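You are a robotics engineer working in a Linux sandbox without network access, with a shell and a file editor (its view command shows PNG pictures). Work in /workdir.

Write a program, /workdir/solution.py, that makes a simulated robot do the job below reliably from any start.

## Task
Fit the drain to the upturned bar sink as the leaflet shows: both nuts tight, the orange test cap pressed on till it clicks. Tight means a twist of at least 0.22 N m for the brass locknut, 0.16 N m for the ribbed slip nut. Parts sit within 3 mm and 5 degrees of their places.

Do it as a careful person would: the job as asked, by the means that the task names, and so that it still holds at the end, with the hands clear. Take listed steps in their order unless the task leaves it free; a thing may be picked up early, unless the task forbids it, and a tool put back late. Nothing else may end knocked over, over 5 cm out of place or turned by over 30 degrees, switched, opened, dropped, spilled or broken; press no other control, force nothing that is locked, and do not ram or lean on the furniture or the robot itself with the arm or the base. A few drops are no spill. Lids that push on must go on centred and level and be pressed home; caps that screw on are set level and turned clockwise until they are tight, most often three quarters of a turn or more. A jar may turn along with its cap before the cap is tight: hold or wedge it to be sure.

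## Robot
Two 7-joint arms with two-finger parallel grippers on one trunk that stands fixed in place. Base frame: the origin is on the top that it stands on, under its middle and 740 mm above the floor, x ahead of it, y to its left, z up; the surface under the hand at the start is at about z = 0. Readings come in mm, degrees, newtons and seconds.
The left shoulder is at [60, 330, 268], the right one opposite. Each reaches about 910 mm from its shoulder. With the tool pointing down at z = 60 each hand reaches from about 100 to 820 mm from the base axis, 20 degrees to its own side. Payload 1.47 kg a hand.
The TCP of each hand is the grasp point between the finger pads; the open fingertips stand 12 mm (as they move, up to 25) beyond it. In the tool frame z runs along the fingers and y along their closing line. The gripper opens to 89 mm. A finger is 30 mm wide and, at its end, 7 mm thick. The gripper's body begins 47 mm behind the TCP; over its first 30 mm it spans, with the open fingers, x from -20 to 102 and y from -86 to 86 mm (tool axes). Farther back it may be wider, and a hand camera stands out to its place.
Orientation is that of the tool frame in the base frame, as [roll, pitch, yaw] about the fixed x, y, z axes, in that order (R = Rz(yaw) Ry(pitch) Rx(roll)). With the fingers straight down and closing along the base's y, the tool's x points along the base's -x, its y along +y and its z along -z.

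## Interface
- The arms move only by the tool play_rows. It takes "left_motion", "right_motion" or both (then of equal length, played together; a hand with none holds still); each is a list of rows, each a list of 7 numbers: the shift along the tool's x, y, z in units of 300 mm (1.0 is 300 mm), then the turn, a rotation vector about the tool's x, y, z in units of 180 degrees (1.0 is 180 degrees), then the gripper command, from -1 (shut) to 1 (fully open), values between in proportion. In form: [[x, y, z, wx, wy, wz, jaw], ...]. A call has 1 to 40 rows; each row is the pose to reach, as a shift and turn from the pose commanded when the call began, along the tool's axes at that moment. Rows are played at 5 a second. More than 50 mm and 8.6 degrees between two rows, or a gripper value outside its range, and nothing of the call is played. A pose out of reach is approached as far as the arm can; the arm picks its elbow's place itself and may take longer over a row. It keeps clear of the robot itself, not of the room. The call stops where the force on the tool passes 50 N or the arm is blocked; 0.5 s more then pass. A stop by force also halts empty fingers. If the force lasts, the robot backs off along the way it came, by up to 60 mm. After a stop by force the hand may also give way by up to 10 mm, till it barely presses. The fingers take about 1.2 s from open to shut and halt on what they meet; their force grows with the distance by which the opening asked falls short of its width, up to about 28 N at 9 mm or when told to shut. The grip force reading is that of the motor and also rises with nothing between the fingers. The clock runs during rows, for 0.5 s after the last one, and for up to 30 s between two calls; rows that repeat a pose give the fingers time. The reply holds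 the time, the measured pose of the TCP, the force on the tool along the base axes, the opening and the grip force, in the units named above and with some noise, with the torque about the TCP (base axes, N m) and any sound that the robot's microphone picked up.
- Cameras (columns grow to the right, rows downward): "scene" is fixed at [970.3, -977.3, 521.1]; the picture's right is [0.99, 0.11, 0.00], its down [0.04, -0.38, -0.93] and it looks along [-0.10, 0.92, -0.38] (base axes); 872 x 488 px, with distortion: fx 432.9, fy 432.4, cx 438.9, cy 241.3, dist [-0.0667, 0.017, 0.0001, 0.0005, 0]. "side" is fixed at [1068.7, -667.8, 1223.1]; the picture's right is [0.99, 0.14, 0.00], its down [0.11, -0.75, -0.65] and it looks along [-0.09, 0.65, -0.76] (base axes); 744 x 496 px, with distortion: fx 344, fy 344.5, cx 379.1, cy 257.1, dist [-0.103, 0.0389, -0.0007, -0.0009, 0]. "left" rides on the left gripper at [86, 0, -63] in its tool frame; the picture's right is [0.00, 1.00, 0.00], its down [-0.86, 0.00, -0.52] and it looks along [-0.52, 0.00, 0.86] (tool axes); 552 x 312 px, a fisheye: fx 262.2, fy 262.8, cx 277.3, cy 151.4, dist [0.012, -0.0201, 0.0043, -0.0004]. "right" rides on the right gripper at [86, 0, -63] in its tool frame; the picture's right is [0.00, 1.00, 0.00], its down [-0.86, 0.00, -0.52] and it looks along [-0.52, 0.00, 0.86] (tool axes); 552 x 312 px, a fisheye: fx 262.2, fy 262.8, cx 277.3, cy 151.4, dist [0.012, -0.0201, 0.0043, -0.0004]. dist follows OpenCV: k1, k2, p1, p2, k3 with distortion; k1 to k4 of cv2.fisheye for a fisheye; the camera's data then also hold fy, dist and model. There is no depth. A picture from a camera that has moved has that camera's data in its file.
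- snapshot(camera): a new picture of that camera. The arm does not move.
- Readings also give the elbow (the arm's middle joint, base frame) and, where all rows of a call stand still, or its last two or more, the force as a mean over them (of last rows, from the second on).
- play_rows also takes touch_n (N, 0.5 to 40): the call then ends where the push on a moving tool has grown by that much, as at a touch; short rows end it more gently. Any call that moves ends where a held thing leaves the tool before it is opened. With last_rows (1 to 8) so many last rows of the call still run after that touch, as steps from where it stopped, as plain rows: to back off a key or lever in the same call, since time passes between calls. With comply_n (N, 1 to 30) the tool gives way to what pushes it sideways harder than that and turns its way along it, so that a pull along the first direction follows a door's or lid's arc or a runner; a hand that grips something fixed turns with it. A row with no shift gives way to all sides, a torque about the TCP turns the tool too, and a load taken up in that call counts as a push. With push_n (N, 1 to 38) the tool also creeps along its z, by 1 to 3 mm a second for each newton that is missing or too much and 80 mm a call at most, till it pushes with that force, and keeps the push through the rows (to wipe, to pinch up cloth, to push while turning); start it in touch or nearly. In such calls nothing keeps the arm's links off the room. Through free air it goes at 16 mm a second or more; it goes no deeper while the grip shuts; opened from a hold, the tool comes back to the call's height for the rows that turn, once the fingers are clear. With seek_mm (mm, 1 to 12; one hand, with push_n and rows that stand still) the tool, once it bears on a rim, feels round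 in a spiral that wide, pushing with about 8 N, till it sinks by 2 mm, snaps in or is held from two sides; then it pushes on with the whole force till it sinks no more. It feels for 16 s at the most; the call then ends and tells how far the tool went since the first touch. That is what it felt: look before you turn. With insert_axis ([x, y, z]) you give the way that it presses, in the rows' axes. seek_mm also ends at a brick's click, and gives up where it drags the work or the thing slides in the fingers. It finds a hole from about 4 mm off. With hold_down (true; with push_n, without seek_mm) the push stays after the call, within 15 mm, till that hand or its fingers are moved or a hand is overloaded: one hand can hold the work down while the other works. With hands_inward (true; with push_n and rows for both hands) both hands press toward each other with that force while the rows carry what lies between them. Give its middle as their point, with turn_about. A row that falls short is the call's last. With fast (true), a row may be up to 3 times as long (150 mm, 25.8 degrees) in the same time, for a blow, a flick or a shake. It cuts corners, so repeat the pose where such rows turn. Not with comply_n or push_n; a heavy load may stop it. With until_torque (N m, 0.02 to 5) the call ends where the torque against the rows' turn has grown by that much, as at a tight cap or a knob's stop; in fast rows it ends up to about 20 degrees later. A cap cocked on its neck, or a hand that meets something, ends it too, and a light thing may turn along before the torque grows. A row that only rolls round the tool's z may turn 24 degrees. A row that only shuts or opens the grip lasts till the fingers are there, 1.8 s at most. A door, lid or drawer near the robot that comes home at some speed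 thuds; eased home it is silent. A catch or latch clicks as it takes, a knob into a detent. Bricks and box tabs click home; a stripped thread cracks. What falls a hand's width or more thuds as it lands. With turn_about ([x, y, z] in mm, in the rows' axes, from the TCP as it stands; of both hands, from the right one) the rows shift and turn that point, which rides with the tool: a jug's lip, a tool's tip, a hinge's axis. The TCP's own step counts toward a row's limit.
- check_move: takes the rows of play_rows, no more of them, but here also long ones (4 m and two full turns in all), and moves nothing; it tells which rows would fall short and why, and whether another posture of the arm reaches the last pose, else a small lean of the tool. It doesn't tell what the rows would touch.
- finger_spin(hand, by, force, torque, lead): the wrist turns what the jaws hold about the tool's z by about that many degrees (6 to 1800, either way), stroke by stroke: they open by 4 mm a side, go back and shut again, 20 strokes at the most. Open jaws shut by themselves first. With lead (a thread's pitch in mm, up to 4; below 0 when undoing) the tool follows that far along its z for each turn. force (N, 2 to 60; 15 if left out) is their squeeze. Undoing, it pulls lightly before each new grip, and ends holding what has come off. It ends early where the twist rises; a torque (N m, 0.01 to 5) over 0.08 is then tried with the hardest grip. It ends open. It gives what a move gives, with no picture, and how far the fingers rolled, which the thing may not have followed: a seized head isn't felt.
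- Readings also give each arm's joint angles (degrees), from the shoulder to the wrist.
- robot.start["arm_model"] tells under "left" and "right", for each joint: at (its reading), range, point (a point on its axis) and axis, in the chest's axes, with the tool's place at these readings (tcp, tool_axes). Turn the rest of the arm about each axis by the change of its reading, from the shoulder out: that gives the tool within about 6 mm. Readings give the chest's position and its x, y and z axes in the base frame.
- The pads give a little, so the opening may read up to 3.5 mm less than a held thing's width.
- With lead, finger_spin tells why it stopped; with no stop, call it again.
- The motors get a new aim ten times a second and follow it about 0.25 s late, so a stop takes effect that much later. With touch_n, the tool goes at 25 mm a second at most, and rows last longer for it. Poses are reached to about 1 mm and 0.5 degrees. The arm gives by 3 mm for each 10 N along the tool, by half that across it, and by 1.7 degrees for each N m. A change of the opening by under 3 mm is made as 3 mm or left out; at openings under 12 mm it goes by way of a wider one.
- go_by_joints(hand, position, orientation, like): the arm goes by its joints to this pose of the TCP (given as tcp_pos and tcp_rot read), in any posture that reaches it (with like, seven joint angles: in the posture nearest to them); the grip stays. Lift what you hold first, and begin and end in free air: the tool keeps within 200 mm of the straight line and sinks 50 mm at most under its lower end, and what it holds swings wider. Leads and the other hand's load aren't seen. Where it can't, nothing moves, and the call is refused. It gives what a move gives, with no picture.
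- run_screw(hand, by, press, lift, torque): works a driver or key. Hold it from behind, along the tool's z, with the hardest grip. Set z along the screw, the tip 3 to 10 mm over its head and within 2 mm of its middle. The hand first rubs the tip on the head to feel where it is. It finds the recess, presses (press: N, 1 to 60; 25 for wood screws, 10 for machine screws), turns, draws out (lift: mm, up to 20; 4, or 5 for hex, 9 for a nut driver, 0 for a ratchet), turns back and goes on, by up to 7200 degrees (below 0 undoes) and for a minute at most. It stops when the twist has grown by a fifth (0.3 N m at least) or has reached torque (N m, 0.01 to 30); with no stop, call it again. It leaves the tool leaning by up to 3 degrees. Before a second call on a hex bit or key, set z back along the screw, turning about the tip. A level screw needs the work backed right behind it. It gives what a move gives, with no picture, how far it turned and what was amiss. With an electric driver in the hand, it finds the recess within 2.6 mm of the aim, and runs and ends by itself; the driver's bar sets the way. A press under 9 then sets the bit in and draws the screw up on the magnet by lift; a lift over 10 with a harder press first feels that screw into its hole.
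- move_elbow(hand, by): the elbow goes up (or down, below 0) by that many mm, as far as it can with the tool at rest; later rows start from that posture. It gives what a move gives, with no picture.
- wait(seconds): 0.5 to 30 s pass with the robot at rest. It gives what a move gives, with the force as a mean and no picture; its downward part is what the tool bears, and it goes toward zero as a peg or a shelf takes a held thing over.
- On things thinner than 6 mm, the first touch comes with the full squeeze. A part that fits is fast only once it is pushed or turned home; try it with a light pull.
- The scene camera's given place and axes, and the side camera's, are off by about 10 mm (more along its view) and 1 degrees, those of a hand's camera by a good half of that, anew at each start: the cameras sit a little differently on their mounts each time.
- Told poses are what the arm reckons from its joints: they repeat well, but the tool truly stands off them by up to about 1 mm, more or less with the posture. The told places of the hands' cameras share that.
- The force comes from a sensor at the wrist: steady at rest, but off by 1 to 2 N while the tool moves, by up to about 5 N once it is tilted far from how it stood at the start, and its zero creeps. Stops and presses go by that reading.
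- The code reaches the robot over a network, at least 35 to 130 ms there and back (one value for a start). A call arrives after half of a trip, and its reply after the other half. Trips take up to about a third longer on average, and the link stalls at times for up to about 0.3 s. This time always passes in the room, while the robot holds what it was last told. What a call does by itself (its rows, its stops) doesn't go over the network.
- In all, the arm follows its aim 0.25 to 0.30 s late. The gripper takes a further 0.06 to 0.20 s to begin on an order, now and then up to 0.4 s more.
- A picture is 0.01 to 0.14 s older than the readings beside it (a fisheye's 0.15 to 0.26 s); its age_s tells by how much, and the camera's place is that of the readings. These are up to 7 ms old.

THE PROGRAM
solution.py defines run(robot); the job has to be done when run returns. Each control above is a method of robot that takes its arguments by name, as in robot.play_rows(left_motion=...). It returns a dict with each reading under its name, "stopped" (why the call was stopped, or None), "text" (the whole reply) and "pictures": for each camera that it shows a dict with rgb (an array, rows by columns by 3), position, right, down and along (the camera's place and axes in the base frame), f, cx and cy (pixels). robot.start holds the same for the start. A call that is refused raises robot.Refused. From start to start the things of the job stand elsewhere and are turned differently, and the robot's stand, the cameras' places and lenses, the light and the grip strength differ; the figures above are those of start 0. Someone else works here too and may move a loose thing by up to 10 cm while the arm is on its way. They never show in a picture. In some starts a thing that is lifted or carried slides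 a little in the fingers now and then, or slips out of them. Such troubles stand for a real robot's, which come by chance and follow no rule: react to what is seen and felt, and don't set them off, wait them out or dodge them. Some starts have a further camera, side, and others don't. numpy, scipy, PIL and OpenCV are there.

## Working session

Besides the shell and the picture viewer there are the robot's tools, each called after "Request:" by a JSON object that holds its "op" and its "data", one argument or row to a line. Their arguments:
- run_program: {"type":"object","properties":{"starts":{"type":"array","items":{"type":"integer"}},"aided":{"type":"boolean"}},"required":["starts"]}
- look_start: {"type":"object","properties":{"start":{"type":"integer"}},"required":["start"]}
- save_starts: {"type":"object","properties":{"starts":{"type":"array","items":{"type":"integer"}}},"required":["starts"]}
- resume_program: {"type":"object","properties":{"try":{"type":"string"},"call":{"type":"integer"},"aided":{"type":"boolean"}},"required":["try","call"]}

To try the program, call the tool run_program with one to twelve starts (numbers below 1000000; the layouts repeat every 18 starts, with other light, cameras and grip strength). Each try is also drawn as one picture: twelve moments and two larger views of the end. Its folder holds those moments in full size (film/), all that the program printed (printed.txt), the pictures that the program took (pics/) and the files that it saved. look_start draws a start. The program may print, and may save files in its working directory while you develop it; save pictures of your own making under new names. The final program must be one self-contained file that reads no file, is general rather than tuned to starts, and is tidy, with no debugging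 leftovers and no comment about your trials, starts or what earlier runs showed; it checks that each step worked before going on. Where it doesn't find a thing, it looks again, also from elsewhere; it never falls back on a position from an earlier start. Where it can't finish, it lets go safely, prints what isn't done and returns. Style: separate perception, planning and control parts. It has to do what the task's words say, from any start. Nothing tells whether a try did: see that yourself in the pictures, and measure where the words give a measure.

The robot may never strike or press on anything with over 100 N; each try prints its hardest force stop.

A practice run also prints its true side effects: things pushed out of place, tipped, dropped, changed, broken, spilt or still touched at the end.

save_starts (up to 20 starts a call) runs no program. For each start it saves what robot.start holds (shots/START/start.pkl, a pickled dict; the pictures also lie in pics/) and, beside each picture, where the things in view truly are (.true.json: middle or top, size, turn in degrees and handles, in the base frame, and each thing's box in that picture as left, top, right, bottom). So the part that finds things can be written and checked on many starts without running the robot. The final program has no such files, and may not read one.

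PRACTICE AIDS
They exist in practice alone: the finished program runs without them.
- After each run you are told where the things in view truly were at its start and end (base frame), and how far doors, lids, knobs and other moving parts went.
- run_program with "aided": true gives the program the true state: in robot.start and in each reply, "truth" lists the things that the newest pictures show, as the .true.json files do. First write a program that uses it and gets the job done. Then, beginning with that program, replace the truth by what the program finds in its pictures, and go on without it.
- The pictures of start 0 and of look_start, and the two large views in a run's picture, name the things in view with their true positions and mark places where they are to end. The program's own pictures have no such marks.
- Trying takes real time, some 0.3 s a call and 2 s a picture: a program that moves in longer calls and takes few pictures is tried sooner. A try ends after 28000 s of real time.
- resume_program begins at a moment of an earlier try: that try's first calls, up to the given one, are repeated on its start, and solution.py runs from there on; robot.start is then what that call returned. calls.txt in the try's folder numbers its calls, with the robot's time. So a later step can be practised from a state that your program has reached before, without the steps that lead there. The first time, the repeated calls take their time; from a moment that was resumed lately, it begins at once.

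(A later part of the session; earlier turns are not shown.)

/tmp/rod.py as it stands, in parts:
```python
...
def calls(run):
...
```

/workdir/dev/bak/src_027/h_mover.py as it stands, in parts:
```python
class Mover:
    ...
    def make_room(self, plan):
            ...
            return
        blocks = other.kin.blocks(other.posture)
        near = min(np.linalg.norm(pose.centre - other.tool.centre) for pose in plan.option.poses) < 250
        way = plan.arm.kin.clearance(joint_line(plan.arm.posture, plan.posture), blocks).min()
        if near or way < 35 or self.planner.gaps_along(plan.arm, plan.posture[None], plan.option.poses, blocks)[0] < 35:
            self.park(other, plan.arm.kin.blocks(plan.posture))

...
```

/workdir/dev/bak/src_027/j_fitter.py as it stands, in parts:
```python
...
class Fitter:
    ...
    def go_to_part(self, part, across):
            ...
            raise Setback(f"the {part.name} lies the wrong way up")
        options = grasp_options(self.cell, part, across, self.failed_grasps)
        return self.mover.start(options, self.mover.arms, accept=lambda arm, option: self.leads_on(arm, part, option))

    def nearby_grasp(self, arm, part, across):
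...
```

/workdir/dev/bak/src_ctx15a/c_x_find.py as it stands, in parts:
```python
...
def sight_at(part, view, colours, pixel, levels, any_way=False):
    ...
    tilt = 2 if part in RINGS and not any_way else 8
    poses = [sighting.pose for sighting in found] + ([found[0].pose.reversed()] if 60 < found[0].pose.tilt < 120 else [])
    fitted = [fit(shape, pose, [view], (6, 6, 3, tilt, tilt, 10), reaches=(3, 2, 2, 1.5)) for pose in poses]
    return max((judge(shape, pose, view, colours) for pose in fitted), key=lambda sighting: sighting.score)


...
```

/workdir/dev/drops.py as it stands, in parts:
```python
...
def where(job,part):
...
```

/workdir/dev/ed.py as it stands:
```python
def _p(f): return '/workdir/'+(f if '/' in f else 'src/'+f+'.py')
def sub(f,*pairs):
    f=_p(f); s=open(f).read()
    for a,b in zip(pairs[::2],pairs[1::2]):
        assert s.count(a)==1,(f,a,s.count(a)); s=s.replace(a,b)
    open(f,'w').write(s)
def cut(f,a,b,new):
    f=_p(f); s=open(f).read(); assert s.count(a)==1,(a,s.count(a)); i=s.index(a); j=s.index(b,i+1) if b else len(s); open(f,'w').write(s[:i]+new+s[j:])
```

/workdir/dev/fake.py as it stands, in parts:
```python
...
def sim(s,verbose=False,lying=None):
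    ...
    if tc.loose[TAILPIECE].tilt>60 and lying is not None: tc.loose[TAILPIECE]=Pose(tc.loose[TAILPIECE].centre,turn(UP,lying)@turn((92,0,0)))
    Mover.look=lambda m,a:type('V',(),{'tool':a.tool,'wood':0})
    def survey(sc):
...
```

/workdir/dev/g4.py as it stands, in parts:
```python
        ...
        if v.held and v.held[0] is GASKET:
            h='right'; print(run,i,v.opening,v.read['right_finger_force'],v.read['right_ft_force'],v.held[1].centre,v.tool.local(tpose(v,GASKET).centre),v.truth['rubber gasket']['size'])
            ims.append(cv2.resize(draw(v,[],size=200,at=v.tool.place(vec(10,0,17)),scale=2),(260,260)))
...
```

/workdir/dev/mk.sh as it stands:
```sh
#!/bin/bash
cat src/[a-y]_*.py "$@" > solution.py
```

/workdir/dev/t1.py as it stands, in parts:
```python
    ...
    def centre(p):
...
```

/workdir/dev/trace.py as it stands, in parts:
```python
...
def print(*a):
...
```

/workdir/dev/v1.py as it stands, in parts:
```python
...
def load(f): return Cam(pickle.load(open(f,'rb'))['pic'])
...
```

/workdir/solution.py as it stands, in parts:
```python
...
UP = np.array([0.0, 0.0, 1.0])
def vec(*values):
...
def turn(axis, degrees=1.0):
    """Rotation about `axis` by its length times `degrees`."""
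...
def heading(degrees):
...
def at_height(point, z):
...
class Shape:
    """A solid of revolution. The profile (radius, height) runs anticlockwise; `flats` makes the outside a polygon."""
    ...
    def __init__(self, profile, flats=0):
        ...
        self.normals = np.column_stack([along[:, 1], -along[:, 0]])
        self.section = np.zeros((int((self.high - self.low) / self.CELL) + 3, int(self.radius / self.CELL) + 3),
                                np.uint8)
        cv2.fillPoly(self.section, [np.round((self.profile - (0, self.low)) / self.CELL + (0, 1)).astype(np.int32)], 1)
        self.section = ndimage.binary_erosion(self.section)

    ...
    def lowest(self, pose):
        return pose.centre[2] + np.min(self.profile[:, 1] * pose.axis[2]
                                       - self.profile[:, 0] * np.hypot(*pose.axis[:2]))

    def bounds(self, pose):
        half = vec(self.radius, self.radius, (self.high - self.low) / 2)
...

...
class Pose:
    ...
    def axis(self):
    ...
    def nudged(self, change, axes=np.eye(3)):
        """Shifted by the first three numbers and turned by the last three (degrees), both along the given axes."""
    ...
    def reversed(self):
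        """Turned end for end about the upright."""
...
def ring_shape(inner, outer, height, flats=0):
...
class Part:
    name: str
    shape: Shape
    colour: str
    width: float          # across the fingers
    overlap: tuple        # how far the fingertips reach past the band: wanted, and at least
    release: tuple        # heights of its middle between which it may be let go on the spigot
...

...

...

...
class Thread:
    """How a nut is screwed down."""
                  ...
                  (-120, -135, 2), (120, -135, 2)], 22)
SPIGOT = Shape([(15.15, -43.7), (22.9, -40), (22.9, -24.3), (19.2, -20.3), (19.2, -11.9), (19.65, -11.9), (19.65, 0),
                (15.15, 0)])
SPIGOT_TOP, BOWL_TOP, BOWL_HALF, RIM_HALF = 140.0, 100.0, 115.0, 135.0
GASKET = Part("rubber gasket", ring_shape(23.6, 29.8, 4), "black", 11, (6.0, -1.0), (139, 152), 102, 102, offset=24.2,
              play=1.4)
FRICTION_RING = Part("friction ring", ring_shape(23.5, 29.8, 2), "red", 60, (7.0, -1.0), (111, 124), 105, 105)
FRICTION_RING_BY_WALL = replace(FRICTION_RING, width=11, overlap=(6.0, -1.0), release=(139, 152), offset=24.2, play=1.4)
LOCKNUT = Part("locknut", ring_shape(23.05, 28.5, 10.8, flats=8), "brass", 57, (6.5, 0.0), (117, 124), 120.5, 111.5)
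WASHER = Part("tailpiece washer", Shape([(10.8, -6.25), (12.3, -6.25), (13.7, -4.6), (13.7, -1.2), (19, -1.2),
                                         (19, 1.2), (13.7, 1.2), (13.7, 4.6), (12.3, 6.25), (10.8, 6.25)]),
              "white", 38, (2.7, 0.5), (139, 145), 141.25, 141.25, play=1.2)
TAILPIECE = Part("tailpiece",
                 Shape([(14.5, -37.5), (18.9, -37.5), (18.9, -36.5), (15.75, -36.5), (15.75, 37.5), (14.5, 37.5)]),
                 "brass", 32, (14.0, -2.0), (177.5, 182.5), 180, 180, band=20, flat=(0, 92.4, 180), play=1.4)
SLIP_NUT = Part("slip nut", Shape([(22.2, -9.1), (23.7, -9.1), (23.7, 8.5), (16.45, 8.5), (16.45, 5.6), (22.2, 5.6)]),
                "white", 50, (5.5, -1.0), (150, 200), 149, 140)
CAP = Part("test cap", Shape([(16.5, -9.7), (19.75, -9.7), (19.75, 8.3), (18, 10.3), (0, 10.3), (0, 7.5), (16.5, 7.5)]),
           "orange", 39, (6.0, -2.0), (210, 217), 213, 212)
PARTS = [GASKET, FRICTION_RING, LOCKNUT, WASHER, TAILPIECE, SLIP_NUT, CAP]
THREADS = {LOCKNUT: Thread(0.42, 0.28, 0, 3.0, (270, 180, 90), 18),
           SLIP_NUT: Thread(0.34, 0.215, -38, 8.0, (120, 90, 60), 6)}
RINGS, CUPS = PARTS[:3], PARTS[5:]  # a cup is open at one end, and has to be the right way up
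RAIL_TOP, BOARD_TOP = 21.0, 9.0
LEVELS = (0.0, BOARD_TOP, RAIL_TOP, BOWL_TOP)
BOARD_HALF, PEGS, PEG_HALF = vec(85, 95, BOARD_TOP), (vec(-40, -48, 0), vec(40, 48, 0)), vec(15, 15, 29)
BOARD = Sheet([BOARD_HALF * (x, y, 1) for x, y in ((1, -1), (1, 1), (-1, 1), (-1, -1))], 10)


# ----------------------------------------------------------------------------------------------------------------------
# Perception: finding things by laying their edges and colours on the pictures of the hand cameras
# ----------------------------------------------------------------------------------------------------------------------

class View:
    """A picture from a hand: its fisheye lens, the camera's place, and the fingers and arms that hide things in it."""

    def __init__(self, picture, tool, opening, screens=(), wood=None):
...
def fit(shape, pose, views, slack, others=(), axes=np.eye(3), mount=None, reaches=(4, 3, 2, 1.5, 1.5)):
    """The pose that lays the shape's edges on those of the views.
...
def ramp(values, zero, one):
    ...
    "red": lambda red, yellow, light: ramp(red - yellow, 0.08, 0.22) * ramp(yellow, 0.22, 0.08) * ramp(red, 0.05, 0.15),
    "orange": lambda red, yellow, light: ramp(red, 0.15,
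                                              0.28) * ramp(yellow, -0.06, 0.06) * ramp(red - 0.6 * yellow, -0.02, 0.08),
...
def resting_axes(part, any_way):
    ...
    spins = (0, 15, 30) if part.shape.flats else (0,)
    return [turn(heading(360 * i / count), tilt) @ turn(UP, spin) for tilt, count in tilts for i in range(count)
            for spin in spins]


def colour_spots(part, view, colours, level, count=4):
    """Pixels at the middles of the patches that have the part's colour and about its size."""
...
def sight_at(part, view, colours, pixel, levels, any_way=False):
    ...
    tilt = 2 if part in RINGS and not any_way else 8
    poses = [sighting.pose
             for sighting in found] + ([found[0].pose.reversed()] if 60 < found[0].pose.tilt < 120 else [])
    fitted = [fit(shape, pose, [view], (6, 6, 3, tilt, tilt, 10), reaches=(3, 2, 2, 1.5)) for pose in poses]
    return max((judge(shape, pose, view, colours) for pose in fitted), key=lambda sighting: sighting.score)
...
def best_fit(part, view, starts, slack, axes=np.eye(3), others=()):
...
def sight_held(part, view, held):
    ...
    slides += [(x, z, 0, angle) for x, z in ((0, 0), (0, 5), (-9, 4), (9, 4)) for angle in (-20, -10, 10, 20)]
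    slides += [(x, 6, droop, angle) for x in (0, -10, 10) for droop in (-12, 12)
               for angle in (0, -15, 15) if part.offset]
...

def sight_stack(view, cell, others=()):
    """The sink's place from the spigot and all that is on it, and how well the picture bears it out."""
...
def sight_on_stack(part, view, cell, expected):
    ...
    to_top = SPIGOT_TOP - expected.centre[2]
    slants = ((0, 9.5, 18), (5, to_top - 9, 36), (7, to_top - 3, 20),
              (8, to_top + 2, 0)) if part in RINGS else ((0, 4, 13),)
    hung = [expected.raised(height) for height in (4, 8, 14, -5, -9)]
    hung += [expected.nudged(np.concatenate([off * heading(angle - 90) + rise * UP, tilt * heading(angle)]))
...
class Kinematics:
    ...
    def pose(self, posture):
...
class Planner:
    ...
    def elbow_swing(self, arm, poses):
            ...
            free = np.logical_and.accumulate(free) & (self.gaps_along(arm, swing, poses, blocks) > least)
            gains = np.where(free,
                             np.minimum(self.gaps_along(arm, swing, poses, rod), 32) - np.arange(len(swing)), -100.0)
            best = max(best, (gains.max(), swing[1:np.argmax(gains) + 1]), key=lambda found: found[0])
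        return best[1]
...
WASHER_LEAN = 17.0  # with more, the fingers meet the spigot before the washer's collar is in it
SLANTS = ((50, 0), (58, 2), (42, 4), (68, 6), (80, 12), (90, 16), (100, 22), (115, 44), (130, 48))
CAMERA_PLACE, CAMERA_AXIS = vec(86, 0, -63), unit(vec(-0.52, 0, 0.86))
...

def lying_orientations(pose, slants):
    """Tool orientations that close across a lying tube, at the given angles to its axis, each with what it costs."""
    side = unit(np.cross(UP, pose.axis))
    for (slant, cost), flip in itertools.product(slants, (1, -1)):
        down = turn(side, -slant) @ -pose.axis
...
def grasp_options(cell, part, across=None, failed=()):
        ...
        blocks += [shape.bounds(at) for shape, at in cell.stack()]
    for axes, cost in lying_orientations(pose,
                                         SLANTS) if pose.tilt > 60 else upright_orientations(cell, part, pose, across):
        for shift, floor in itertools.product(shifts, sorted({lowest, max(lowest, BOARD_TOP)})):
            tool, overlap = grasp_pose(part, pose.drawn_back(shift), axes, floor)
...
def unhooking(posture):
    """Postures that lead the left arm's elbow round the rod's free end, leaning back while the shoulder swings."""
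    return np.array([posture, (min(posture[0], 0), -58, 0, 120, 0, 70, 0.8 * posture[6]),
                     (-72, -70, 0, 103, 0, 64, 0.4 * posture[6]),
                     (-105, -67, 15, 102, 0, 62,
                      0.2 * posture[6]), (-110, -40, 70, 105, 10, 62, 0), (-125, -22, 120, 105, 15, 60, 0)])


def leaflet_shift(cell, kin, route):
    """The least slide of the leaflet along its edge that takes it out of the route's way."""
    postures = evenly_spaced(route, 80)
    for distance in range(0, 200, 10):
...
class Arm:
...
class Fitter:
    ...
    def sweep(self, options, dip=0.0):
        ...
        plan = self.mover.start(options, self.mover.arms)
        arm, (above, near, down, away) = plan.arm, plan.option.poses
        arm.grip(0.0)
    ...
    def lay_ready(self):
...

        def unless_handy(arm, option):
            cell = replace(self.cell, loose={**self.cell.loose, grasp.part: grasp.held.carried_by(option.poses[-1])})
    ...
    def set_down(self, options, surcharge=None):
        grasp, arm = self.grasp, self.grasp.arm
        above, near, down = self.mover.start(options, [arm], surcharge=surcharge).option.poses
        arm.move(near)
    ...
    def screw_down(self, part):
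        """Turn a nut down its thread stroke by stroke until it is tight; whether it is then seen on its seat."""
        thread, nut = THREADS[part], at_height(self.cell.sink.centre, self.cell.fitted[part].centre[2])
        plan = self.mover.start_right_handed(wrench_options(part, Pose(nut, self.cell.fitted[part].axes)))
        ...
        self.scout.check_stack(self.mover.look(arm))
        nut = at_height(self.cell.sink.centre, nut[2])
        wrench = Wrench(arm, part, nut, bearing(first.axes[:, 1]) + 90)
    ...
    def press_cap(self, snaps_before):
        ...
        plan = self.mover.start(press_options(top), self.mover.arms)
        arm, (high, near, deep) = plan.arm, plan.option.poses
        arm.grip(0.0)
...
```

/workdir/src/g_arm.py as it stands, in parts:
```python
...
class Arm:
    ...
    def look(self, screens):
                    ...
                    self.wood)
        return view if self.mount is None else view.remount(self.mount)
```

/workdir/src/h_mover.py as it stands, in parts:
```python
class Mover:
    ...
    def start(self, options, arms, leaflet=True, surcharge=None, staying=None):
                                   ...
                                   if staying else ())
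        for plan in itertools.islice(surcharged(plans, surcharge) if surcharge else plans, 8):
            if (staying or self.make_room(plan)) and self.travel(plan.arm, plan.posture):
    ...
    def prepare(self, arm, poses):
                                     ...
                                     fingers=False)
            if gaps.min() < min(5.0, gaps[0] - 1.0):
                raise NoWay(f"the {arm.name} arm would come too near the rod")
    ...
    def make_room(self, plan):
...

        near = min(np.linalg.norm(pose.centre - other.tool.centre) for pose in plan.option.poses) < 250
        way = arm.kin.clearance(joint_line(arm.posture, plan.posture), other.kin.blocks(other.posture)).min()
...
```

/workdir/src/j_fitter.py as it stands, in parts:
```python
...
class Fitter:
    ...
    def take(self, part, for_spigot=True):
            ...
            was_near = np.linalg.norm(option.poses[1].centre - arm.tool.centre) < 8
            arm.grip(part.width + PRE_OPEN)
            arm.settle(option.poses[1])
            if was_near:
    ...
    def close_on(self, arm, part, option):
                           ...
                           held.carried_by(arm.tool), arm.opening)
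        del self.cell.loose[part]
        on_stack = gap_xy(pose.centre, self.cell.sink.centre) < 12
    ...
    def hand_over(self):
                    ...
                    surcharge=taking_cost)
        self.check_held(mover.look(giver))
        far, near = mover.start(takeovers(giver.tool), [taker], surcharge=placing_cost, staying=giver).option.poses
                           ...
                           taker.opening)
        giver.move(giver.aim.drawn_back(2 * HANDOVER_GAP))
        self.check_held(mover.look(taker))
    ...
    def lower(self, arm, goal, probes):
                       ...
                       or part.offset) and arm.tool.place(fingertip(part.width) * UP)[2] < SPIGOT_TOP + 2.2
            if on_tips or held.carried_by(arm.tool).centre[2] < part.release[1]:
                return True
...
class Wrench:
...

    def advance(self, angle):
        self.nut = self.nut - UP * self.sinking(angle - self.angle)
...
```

```bash
cd /workdir && python - <<'E'
exec(open('/workdir/dev/ed.py').read())
cut('b_parts','        self.section = np.zeros(','        cv2.fillPoly','''        rows, columns = int((self.high - self.low) / self.CELL) + 3, int(self.radius / self.CELL) + 3
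        self.section = np.zeros((rows, columns), np.uint8)
''')
cut('b_parts','        return pose.centre[2] + np.min(','    def bounds','''        radii, heights = self.profile.T
        return pose.centre[2] + np.min(heights * pose.axis[2] - radii * np.hypot(*pose.axis[:2]))

''')
cut('b_parts','SPIGOT = Shape(','RINGS, CUPS','''SPIGOT = Shape([(15.15, -43.7), (22.9, -40), (22.9, -24.3), (19.2, -20.3),
                (19.2, -11.9), (19.65, -11.9), (19.65, 0), (15.15, 0)])
SPIGOT_TOP, BOWL_TOP, BOWL_HALF, RIM_HALF = 140.0, 100.0, 115.0, 135.0

GASKET = Part(
    "rubber gasket", "black", ring_shape(23.6, 29.8, 4),
    width=11, overlap=(6.0, -1.0), release=(139, 152), rest=102, seat=102, offset=24.2, play=1.4)
FRICTION_RING = Part(
    "friction ring", "red", ring_shape(23.5, 29.8, 2),
    width=60, overlap=(7.0, -1.0), release=(111, 124), rest=105, seat=105)
FRICTION_RING_BY_WALL = replace(FRICTION_RING, width=11, overlap=(6.0, -1.0), release=(139, 152), offset=24.2, play=1.4)
LOCKNUT = Part(
    "locknut", "brass", ring_shape(23.05, 28.5, 10.8, flats=8),
    width=57, overlap=(6.5, 0.0), release=(117, 124), rest=120.5, seat=111.5)
WASHER = Part(
    "tailpiece washer", "white",
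    Shape([(10.8, -6.25), (12.3, -6.25), (13.7, -4.6), (13.7, -1.2), (19, -1.2),
           (19, 1.2), (13.7, 1.2), (13.7, 4.6), (12.3, 6.25), (10.8, 6.25)]),
    width=38, overlap=(2.7, 0.5), release=(139, 145), rest=141.25, seat=141.25, play=1.2)
TAILPIECE = Part(
    "tailpiece", "brass",
    Shape([(14.5, -37.5), (18.9, -37.5), (18.9, -36.5), (15.75, -36.5), (15.75, 37.5), (14.5, 37.5)]),
    width=32, overlap=(14.0, -2.0), release=(177.5, 182.5), rest=180, seat=180, band=20, flat=(0, 92.4, 180), play=1.4)
SLIP_NUT = Part(
    "slip nut", "white",
    Shape([(22.2, -9.1), (23.7, -9.1), (23.7, 8.5), (16.45, 8.5), (16.45, 5.6), (22.2, 5.6)]),
    width=50, overlap=(5.5, -1.0), release=(150, 200), rest=149, seat=140)
CAP = Part(
    "test cap", "orange",
    Shape([(16.5, -9.7), (19.75, -9.7), (19.75, 8.3), (18, 10.3), (0, 10.3), (0, 7.5), (16.5, 7.5)]),
    width=39, overlap=(6.0, -2.0), release=(210, 217), rest=213, seat=212)
PARTS = [GASKET, FRICTION_RING, LOCKNUT, WASHER, TAILPIECE, SLIP_NUT, CAP]
THREADS = {LOCKNUT: Thread(twist=0.42, enough=0.28, lean=0, overlap=3.0, strokes=(270, 180, 90), pace=18),
           SLIP_NUT: Thread(twist=0.34, enough=0.215, lean=-38, overlap=8.0, strokes=(120, 90, 60), pace=6)}
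''')
sub('b_parts','''    shape: Shape
    colour: str
''','''    colour: str
    shape: Shape
''','''be the right way up
RAIL_TOP''','''be the right way up

RAIL_TOP''')
cut('c_x_find','    "orange":','    "brass"','''    "orange": lambda red, yellow, light: (ramp(red, 0.15, 0.28) * ramp(yellow, -0.06, 0.06)
                                          * ramp(red - 0.6 * yellow, -0.02, 0.08)),
''')
cut('c_x_find','    poses = [sighting.pose\n','    fitted = [fit(','''    poses = [sighting.pose for sighting in found]
    if 60 < poses[0].tilt < 120:
        poses.append(poses[0].reversed())
''')
cut('c_x_find','    return [turn(heading(360','def colour_spots','''    return [turn(heading(360 * i / count), tilt) @ turn(UP, spin)
            for tilt, count in tilts for i in range(count) for spin in spins]


''')
cut('c_y_close','    slides += [(x, 6, droop','def sight_stack','''    if part.offset:
        slides += [(x, 6, droop, angle) for x in (0, -10, 10) for droop in (-12, 12) for angle in (0, -15, 15)]
    starts = [(pose.nudged(vec(x, 0, z, droop, angle, 0), axes),
               min(0.04 * abs(x), 0.2) + 0.008 * abs(z) + 0.005 * np.hypot(droop, angle))
              for x, z, droop, angle in slides]
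    slack = (1.5 if part is TAILPIECE else 0.3, 0.7, 1.5, 1.0 if part.offset else 0.3, 3, 0.3)
    return best_fit(part, view, starts, slack, axes)


''')
cut('c_y_close','    slants = ((0, 9.5','    hung = [exp','''    ring_slants = ((0, 9.5, 18), (5, to_top - 9, 36), (7, to_top - 3, 20), (8, to_top + 2, 0))
    slants = ring_slants if part in RINGS else ((0, 4, 13),)
''')
cut('e_plan','            gains = np.where(free,','            best = max(best, (gains','''            rod_gaps = np.minimum(self.gaps_along(arm, swing, poses, rod), 32)
            gains = np.where(free, rod_gaps - np.arange(len(swing)), -100.0)
''')
cut('f_grasp','    for axes, cost in lying_orientations(pose,\n','        for shift, floor','''    orientations = lying_orientations(pose) if pose.tilt > 60 else upright_orientations(cell, part, pose, across)
    for axes, cost in orientations:
''')
sub('f_grasp','def lying_orientations(pose, slants):','def lying_orientations(pose):','itertools.product(slants, (1, -1))','itertools.product(SLANTS, (1, -1))','at the given angles to its axis','at several angles to its axis',
 'SLANTS = ((50, 0), (58, 2), (42, 4), (68, 6), (80, 12), (90, 16), (100, 22), (115, 44), (130, 48))','SLANTS = ((50, 0), (58, 2), (42, 4), (68, 6), (80, 12), (90, 16), (100, 22), (115, 44), (130, 48))  # angle, cost')
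cut('f_grasp','    return np.array([posture, (min(posture[0]','def leaflet_shift','''    return np.array([posture,
                     (min(posture[0], 0), -58, 0, 120, 0, 70, 0.8 * posture[6]),
                     (-72, -70, 0, 103, 0, 64, 0.4 * posture[6]),
                     (-105, -67, 15, 102, 0, 62, 0.2 * posture[6]),
                     (-110, -40, 70, 105, 10, 62, 0),
                     (-125, -22, 120, 105, 15, 60, 0)])


''')
sub('j_fitter','arm, (above, near, down, away) = plan.arm','arm, (_, near, down, away) = plan.arm','above, near, down = self.mover.start(options, [arm], surcharge','_, near, down = self.mover.start(options, [arm], surcharge',
'thread, nut = THREADS[part], at_height(','nut = at_height(','arm, (high, near, deep) =','arm, (high, near, _) =','def unless_handy(arm, option)','def unless_handy(_, option)')
E
dev/mk.sh; awk 'length>120' solution.py; diff <(cat dev/bak/src_ctx15a/[a-y]_*.py) solution.py | grep '^>' | grep -v '"""' | awk '/startswith\("heard"\)/{f=1} f' | cut -c1-125
```

```text
>         self.snaps += any(line.startswith("heard") and ("snap" in line or "click" in line)
>                           for line in reply["text"].splitlines())
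>             rows = [[*map(float, step.centre / 300), *map(float, turn_between(np.eye(3), step.axes) / 180), jaw]
>                     for step in steps]
>         view = View(self.robot.snapshot(camera=self.name)["pictures"][self.name], self.tool, self.opening, screens,
>                     self.wood)
>         plans = self.planner.plans(options, arms, leaflet, keep_off=staying.kin.blocks(staying.posture)
>                                    if staying else ())
>             gaps = arm.kin.clearance(arm.kin.trail(arm.posture[None], [arm.tool, *poses])[0][:, 0], [self.cell.rail()],
>                                      fingers=False)
>             return self.planner.gaps_along(arm, plan.posture[None], plan.option.poses,
>                                            other.kin.blocks(other.posture))[0]
>         plans = self.planner.plans(park_options(arm.kin.shoulder), [arm], keep_off=keep_off)
>         return any(self.travel(arm, plan.posture) for plan in itertools.islice(plans, 3))
>     SEARCH_SPOTS = ((0, 330), (0, -300), (-130, 430), (130, 430), (130, 200), (-130, 220), (130, -200), (-130, -200),
>                     (130, 0), (-130, 0))
>         for view in (*earlier, *views):
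>             view.remount(mount)
>             cost = self.mover.planner.least_cost(place_options(self.cell, part, held), [arm])
>             self.placing_costs[key] = max(cost - 10, 0)
>         arm = self.mover.start(grasp_options(self.cell, part, across, self.failed_grasps), self.mover.arms,
>                                surcharge=surcharge).arm
>         clear = (plan for plan in sorted(near, key=lambda plan: plan.cost)
>                  if self.mover.is_clear(arm, plan.option.poses[1:]))
>             arm.feel(arm.aim.raised(-4.0), force=2.5)  # a thin ring needs the fingertips right down on the top
>         self.grasp = Grasp(part, arm, Pose(vec(held.centre[0], -part.offset, held.centre[2]), held.axes),
>                            held.carried_by(arm.tool), arm.opening)
>         arm, (_, near, down, away) = plan.arm, plan.option.poses
>         def unless_handy(_, option):
>         mover.start(offer_options(self.cell, grasp.held, np.sign(taker.kin.shoulder[1])), [giver],
>                     surcharge=taking_cost)
>         self.grasp = Grasp(part, taker, Pose(held.centre * vec(1, 0, 1), held.axes), Pose(grasp.origin.centre),
>                            taker.opening)
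>         _, near, down = self.mover.start(options, [arm], surcharge=surcharge).option.poses
>             on_tips = (part is WASHER
>                        or part.offset) and arm.tool.place(fingertip(part.width) * UP)[2] < SPIGOT_TOP + 2.2
>         nut = at_height(self.cell.sink.centre, self.cell.fitted[part].centre[2])
>         arm, (high, near, _) = plan.arm, plan.option.poses
>         angles = np.linspace(start, end,
>                              int((end - start) / (self.LAST_PACE if nearly_home else self.thread.pace)) + 2)[1:]
>         stopped = self.arm.play([self.pose(angle, self.sinking(angle - start)) for angle in angles],
>                                 until_torque=self.SNUG)
>         self.advance(wrap(self.yaw - 90 - bearing(self.arm.tool.axes[:, 1]) - (start + end) / 2) + (start + end) / 2
>                      if stopped else end)
> # ----------------------------------------------------------------------------------------------------------------------
> # The job: the steps in their order, each checked and tried again where it did not work
> # ----------------------------------------------------------------------------------------------------------------------
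> 
```

```bash
cd /workdir && python - <<'E'
exec(open('/workdir/dev/ed.py').read())
cut('g_arm','        view = View(self.robot.snapshot','        return view if','''        picture = self.robot.snapshot(camera=self.name)["pictures"][self.name]
        view = View(picture, self.tool, self.opening, screens, self.wood)
''')
cut('h_mover','        plans = self.planner.plans(options, arms, leaflet, keep_off=staying','        for plan in itertools.islice(surch','''        keep_off = staying.kin.blocks(staying.posture) if staying else ()
        plans = self.planner.plans(options, arms, leaflet, keep_off)
''')
cut('h_mover','            gaps = arm.kin.clearance(arm.kin.trail','            if gaps.min()','''            postures = arm.kin.trail(arm.posture[None], [arm.tool, *poses])[0][:, 0]
            gaps = arm.kin.clearance(postures, [self.cell.rail()], fingers=False)
''')
cut('h_mover','            return self.planner.gaps_along(arm, plan.posture[None], plan.option.poses,\n','        near = min','''            blocks = other.kin.blocks(other.posture)
            return self.planner.gaps_along(arm, plan.posture[None], plan.option.poses, blocks)[0]

''')
cut('j_fitter','        arm = self.mover.start(grasp_options(self.cell, part, across','        arm.grip(part.width + PRE_OPEN)\n        return arm','''        options = grasp_options(self.cell, part, across, self.failed_grasps)
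        arm = self.mover.start(options, self.mover.arms, surcharge=surcharge).arm
''')
cut('j_fitter','        self.grasp = Grasp(part, arm, Pose(vec(held.centre[0]','        del self.cell.loose[part]','''        centred = Pose(vec(held.centre[0], -part.offset, held.centre[2]), held.axes)
        self.grasp = Grasp(part, arm, centred, held.carried_by(arm.tool), arm.opening)
''')
cut('j_fitter','        mover.start(offer_options(','        self.check_held(mover.look(giver))','''        offers = offer_options(self.cell, grasp.held, np.sign(taker.kin.shoulder[1]))
        mover.start(offers, [giver], surcharge=taking_cost)
''')
cut('j_fitter','        self.grasp = Grasp(part, taker,','        giver.move(giver.aim','''        centred = Pose(held.centre * vec(1, 0, 1), held.axes)
        self.grasp = Grasp(part, taker, centred, Pose(grasp.origin.centre), taker.opening)
''')
cut('j_fitter','            on_tips = (part is WASHER\n','            if on_tips or','''            tips = arm.tool.place(fingertip(part.width) * UP)
            on_tips = (part is WASHER or part.offset) and tips[2] < SPIGOT_TOP + 2.2
''')
cut('j_fitter','        angles = np.linspace(start, end,\n','    def advance','''        pace = self.LAST_PACE if nearly_home else self.thread.pace
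        angles = np.linspace(start, end, int((end - start) / pace) + 2)[1:]
        poses = [self.pose(angle, self.sinking(angle - start)) for angle in angles]
        is_snug = self.arm.play(poses, until_torque=self.SNUG) is not None
        middle, reached = (start + end) / 2, self.yaw - 90 - bearing(self.arm.tool.axes[:, 1])
        self.advance(middle + wrap(reached - middle) if is_snug else end)
        return is_snug

''')
import pickle,numpy as np
from scipy.spatial.transform import Rotation as R
f=open('runs/073_start171/calls.pkl','rb')
while 1:
    try: n,name,k,r=pickle.load(f)
    except EOFError: break
    if 269<=n<=305:
        A=R.from_euler('xyz',r['right_tcp_rot'],degrees=True).as_matrix()
        print(n,name[:4],'%.1f'%r['time'],'w%.0f'%r['right_width'],'yaw %.1f'%np.degrees(np.arctan2(A[1,1],A[0,1])),'T',r['right_wrist_torque'][2],'Fz',r['right_ft_force'][2],end=' | ' if n%2 else '\n')
E
echo; for r in 061 066 069 073; do python dev/sum.py $r 2>/dev/null | grep -o "rel[0-9.-]*" | tr -d 'rel' | tr '\n' ' '; echo; done
```

```text
269 play 387.6 w57 yaw 89.8 T 0.03 Fz 0.5 | 270 play 391.4 w57 yaw 1.2 T -0.35 Fz 0.5
271 play 392.6 w68 yaw 2.3 T 0.0 Fz 0.3 | 272 play 393.4 w68 yaw 2.3 T 0.0 Fz 0.2
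273 play 395.2 w58 yaw 2.0 T -0.03 Fz 1.8 | 274 play 396.0 w57 yaw 1.6 T 0.25 Fz 1.8
275 play 396.8 w57 yaw 0.3 T 0.64 Fz 5.9 | 276 wait 397.8 w57 yaw -0.1 T 0.13 Fz 3.4
277 play 398.6 w57 yaw -1.0 T 0.73 Fz 5.3 | 278 wait 399.7 w57 yaw -1.4 T 0.63 Fz 4.5
279 wait 400.7 w57 yaw -1.6 T 0.11 Fz 4.0 | 280 wait 401.8 w57 yaw -1.7 T -0.05 Fz 3.6
281 wait 402.9 w57 yaw -1.8 T 0.53 Fz 4.8 | 282 play 404.9 w68 yaw -1.7 T 0.0 Fz 0.1
283 wait 405.9 w68 yaw -1.7 T 0.0 Fz 0.3 | 284 wait 407.0 w68 yaw -1.7 T 0.0 Fz 0.2
285 wait 408.1 w68 yaw -1.7 T 0.0 Fz 0.4 | 286 play 408.9 w68 yaw -2.2 T 0.0 Fz 0.3
287 play 410.8 w58 yaw -1.9 T 0.24 Fz 0.7 | 288 play 411.6 w57 yaw -2.3 T -0.29 Fz 0.4
289 play 412.6 w68 yaw -1.7 T 0.0 Fz 0.3 | 290 play 413.4 w68 yaw -1.7 T 0.0 Fz 0.4
291 play 415.3 w57 yaw -1.8 T -0.23 Fz 0.3 | 292 play 416.1 w57 yaw -2.5 T 0.47 Fz 3.6
293 wait 417.2 w57 yaw -2.7 T 0.04 Fz 4.1 | 294 play 418.0 w57 yaw -3.4 T 0.64 Fz 5.0
295 wait 419.1 w58 yaw -3.9 T 0.26 Fz 4.4 | 296 play 419.9 w58 yaw -5.2 T 0.66 Fz 3.7
297 wait 420.9 w58 yaw -5.7 T 0.71 Fz 4.4 | 298 wait 422.0 w58 yaw -5.9 T 0.14 Fz 3.9
299 wait 423.0 w58 yaw -6.0 T 0.57 Fz 4.9 | 300 wait 424.1 w58 yaw -6.0 T 0.07 Fz 3.9
301 play 425.7 w68 yaw -6.0 T -0.01 Fz 0.6 | 302 wait 426.8 w68 yaw -6.0 T -0.02 Fz 0.5
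303 wait 427.8 w68 yaw -6.0 T -0.01 Fz 0.1 | 304 wait 428.9 w68 yaw -6.0 T -0.01 Fz 0.4
305 play 429.7 w68 yaw -6.5 T 0.0 Fz 0.2 | 
0.34 0.42 0.25 0.43 0.17 0.33 0.37 0.31 0.17 0.40 0.27 0.33 0.67 0.27 0.39 0.23 0.35 0.60 0.44 0.56 0.20 0.52 0.26 0.27 0.39 0.32 0.45 0.55 0.52 0.26 
0.35 0.27 0.24 0.27 0.34 0.65 0.30 0.49 0.44 0.58 0.26 0.50 0.23 0.43 0.37 0.09 0.42 0.24 0.48 0.23 0.42 0.51 0.27 0.41 0.73 
0.24 0.53 0.30 0.28 0.45 0.20 0.23 0.48 0.33 0.42 0.35 0.20 0.41 0.06 0.47 0.32 0.16 0.35 0.25 0.47 0.40 0.34 0.46 0.39 0.26 0.55 0.21 0.42 0.10 0.14 0.44 0.22 0.36 0.27 
0.35 0.25 0.46 0.34 0.48 0.26 0.20 0.27 0.40 0.62 0.45 0.19 0.74 0.24 0.35 0.16 0.21 0.46 0.09 0.44 0.28 0.38 0.24 0.24 0.57 0.17 0.62 0.23 0.37 0.17 0.70 0.06 0.52 0.49 0.33 0.27 
```

```bash
cd /workdir && python - <<'E'
import glob,re
out=[]
for d in sorted(glob.glob('runs/0[5-7]*_start*')):
    try: L=open(d+'/log.txt').read()
    except: continue
    ys=[float(m) for m in re.findall(r'sight_stack .*\| err .* y(-?[\d.]+)',L)]
    rel=re.findall(r'twist_released (-?[\d.]+)',L)
    if len(ys)>8 and rel: out.append((abs((ys[-1]-ys[0]+180)%360-180),d[5:],' '.join(rel)))
out.sort(reverse=True); print(len(out),[int(o[0]) for o in out])
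for o in out[:8]: print(o)
E
```

```text
69 [14, 8, 7, 6, 6, 5, 5, 5, 4, 4, 4, 4, 4, 4, 4, 3, 3, 3, 3, 3, 3, 3, 3, 3, 3, 3, 3, 2, 2, 2, 2, 2, 2, 2, 2, 2, 2, 2, 2, 2, 2, 2, 2, 2, 1, 1, 1, 1, 1, 1, 1, 1, 1, 1, 1, 1, 1, 1, 1, 1, 1, 1, 1, 1, 0, 0, 0, 0, 0]
(14.0, '073_start171', '0.20 0.27 0.40 0.62')
(8.0, '050_start108', '0.16 0.18 0.30 0.16 0.34')
(7.0, '066_start155', '0.27 0.41 0.73')
(6.0, '069_start166', '0.10 0.14 0.44 0.22')
(6.0, '066_start145', '0.24 0.27 0.34 0.65')
(5.0, '073_start172', '0.45 0.19 0.74')
(5.0, '061_start136', '0.27 0.33 0.67')
(5.0, '054_start127', '0.63 0.20 0.17 0.39')
```

```bash
cd /workdir && dev/mk.sh && awk 'length>120' solution.py && python dev/fake.py 17 1 2>&1 | cut -c1-150 | tail -5; mkdir -p dev/bak/src_ctx15b && cp src/* dev/bak/src_ctx15b/ && dev/mk.sh dev/trace.py
```

```text
                                               ~~~~~~~~~~~~^^^^^^^^^^^^^^^^
  File "/workdir/src/i_scout.py", line 50, in calibrate
    view.remount(mount)
    ^^^^^^^^^^^^
AttributeError: type object 'V' has no attribute 'remount'
```

```bash
cd /workdir && sed -i "s/{'tool':a.tool,'wood':0}/{'tool':a.tool,'wood':0,'remount':lambda m:0}/" dev/fake.py && dev/mk.sh && python dev/fake.py 17 1 2>&1 | cut -c1-150 | tail -5; dev/mk.sh dev/trace.py
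```

```text
17 7 calls 275 24s vi:L4/0 vi:L2/0 vi:L1/0 vi:L2/0 go:R4/0 pl:R3/0 go:L4/0 pl:L2/0 go:L7/5 pl:L2/0 st:R3/0 go:L19/1 pl:L3/0 go:R15/11 pl:R3/0 go:L8/0 
1 7 calls 293 28s pi:R27/3 vi:L13/12 vi:L17/15 vi:L7/6 vi:L14/10 go:R18/0 pl:R3/0 go:R2/0 pl:R3/0 go:R15/12 pl:R2/0 st:R3/0 go:L14/11 pl:L12/0 go:L3/0
```

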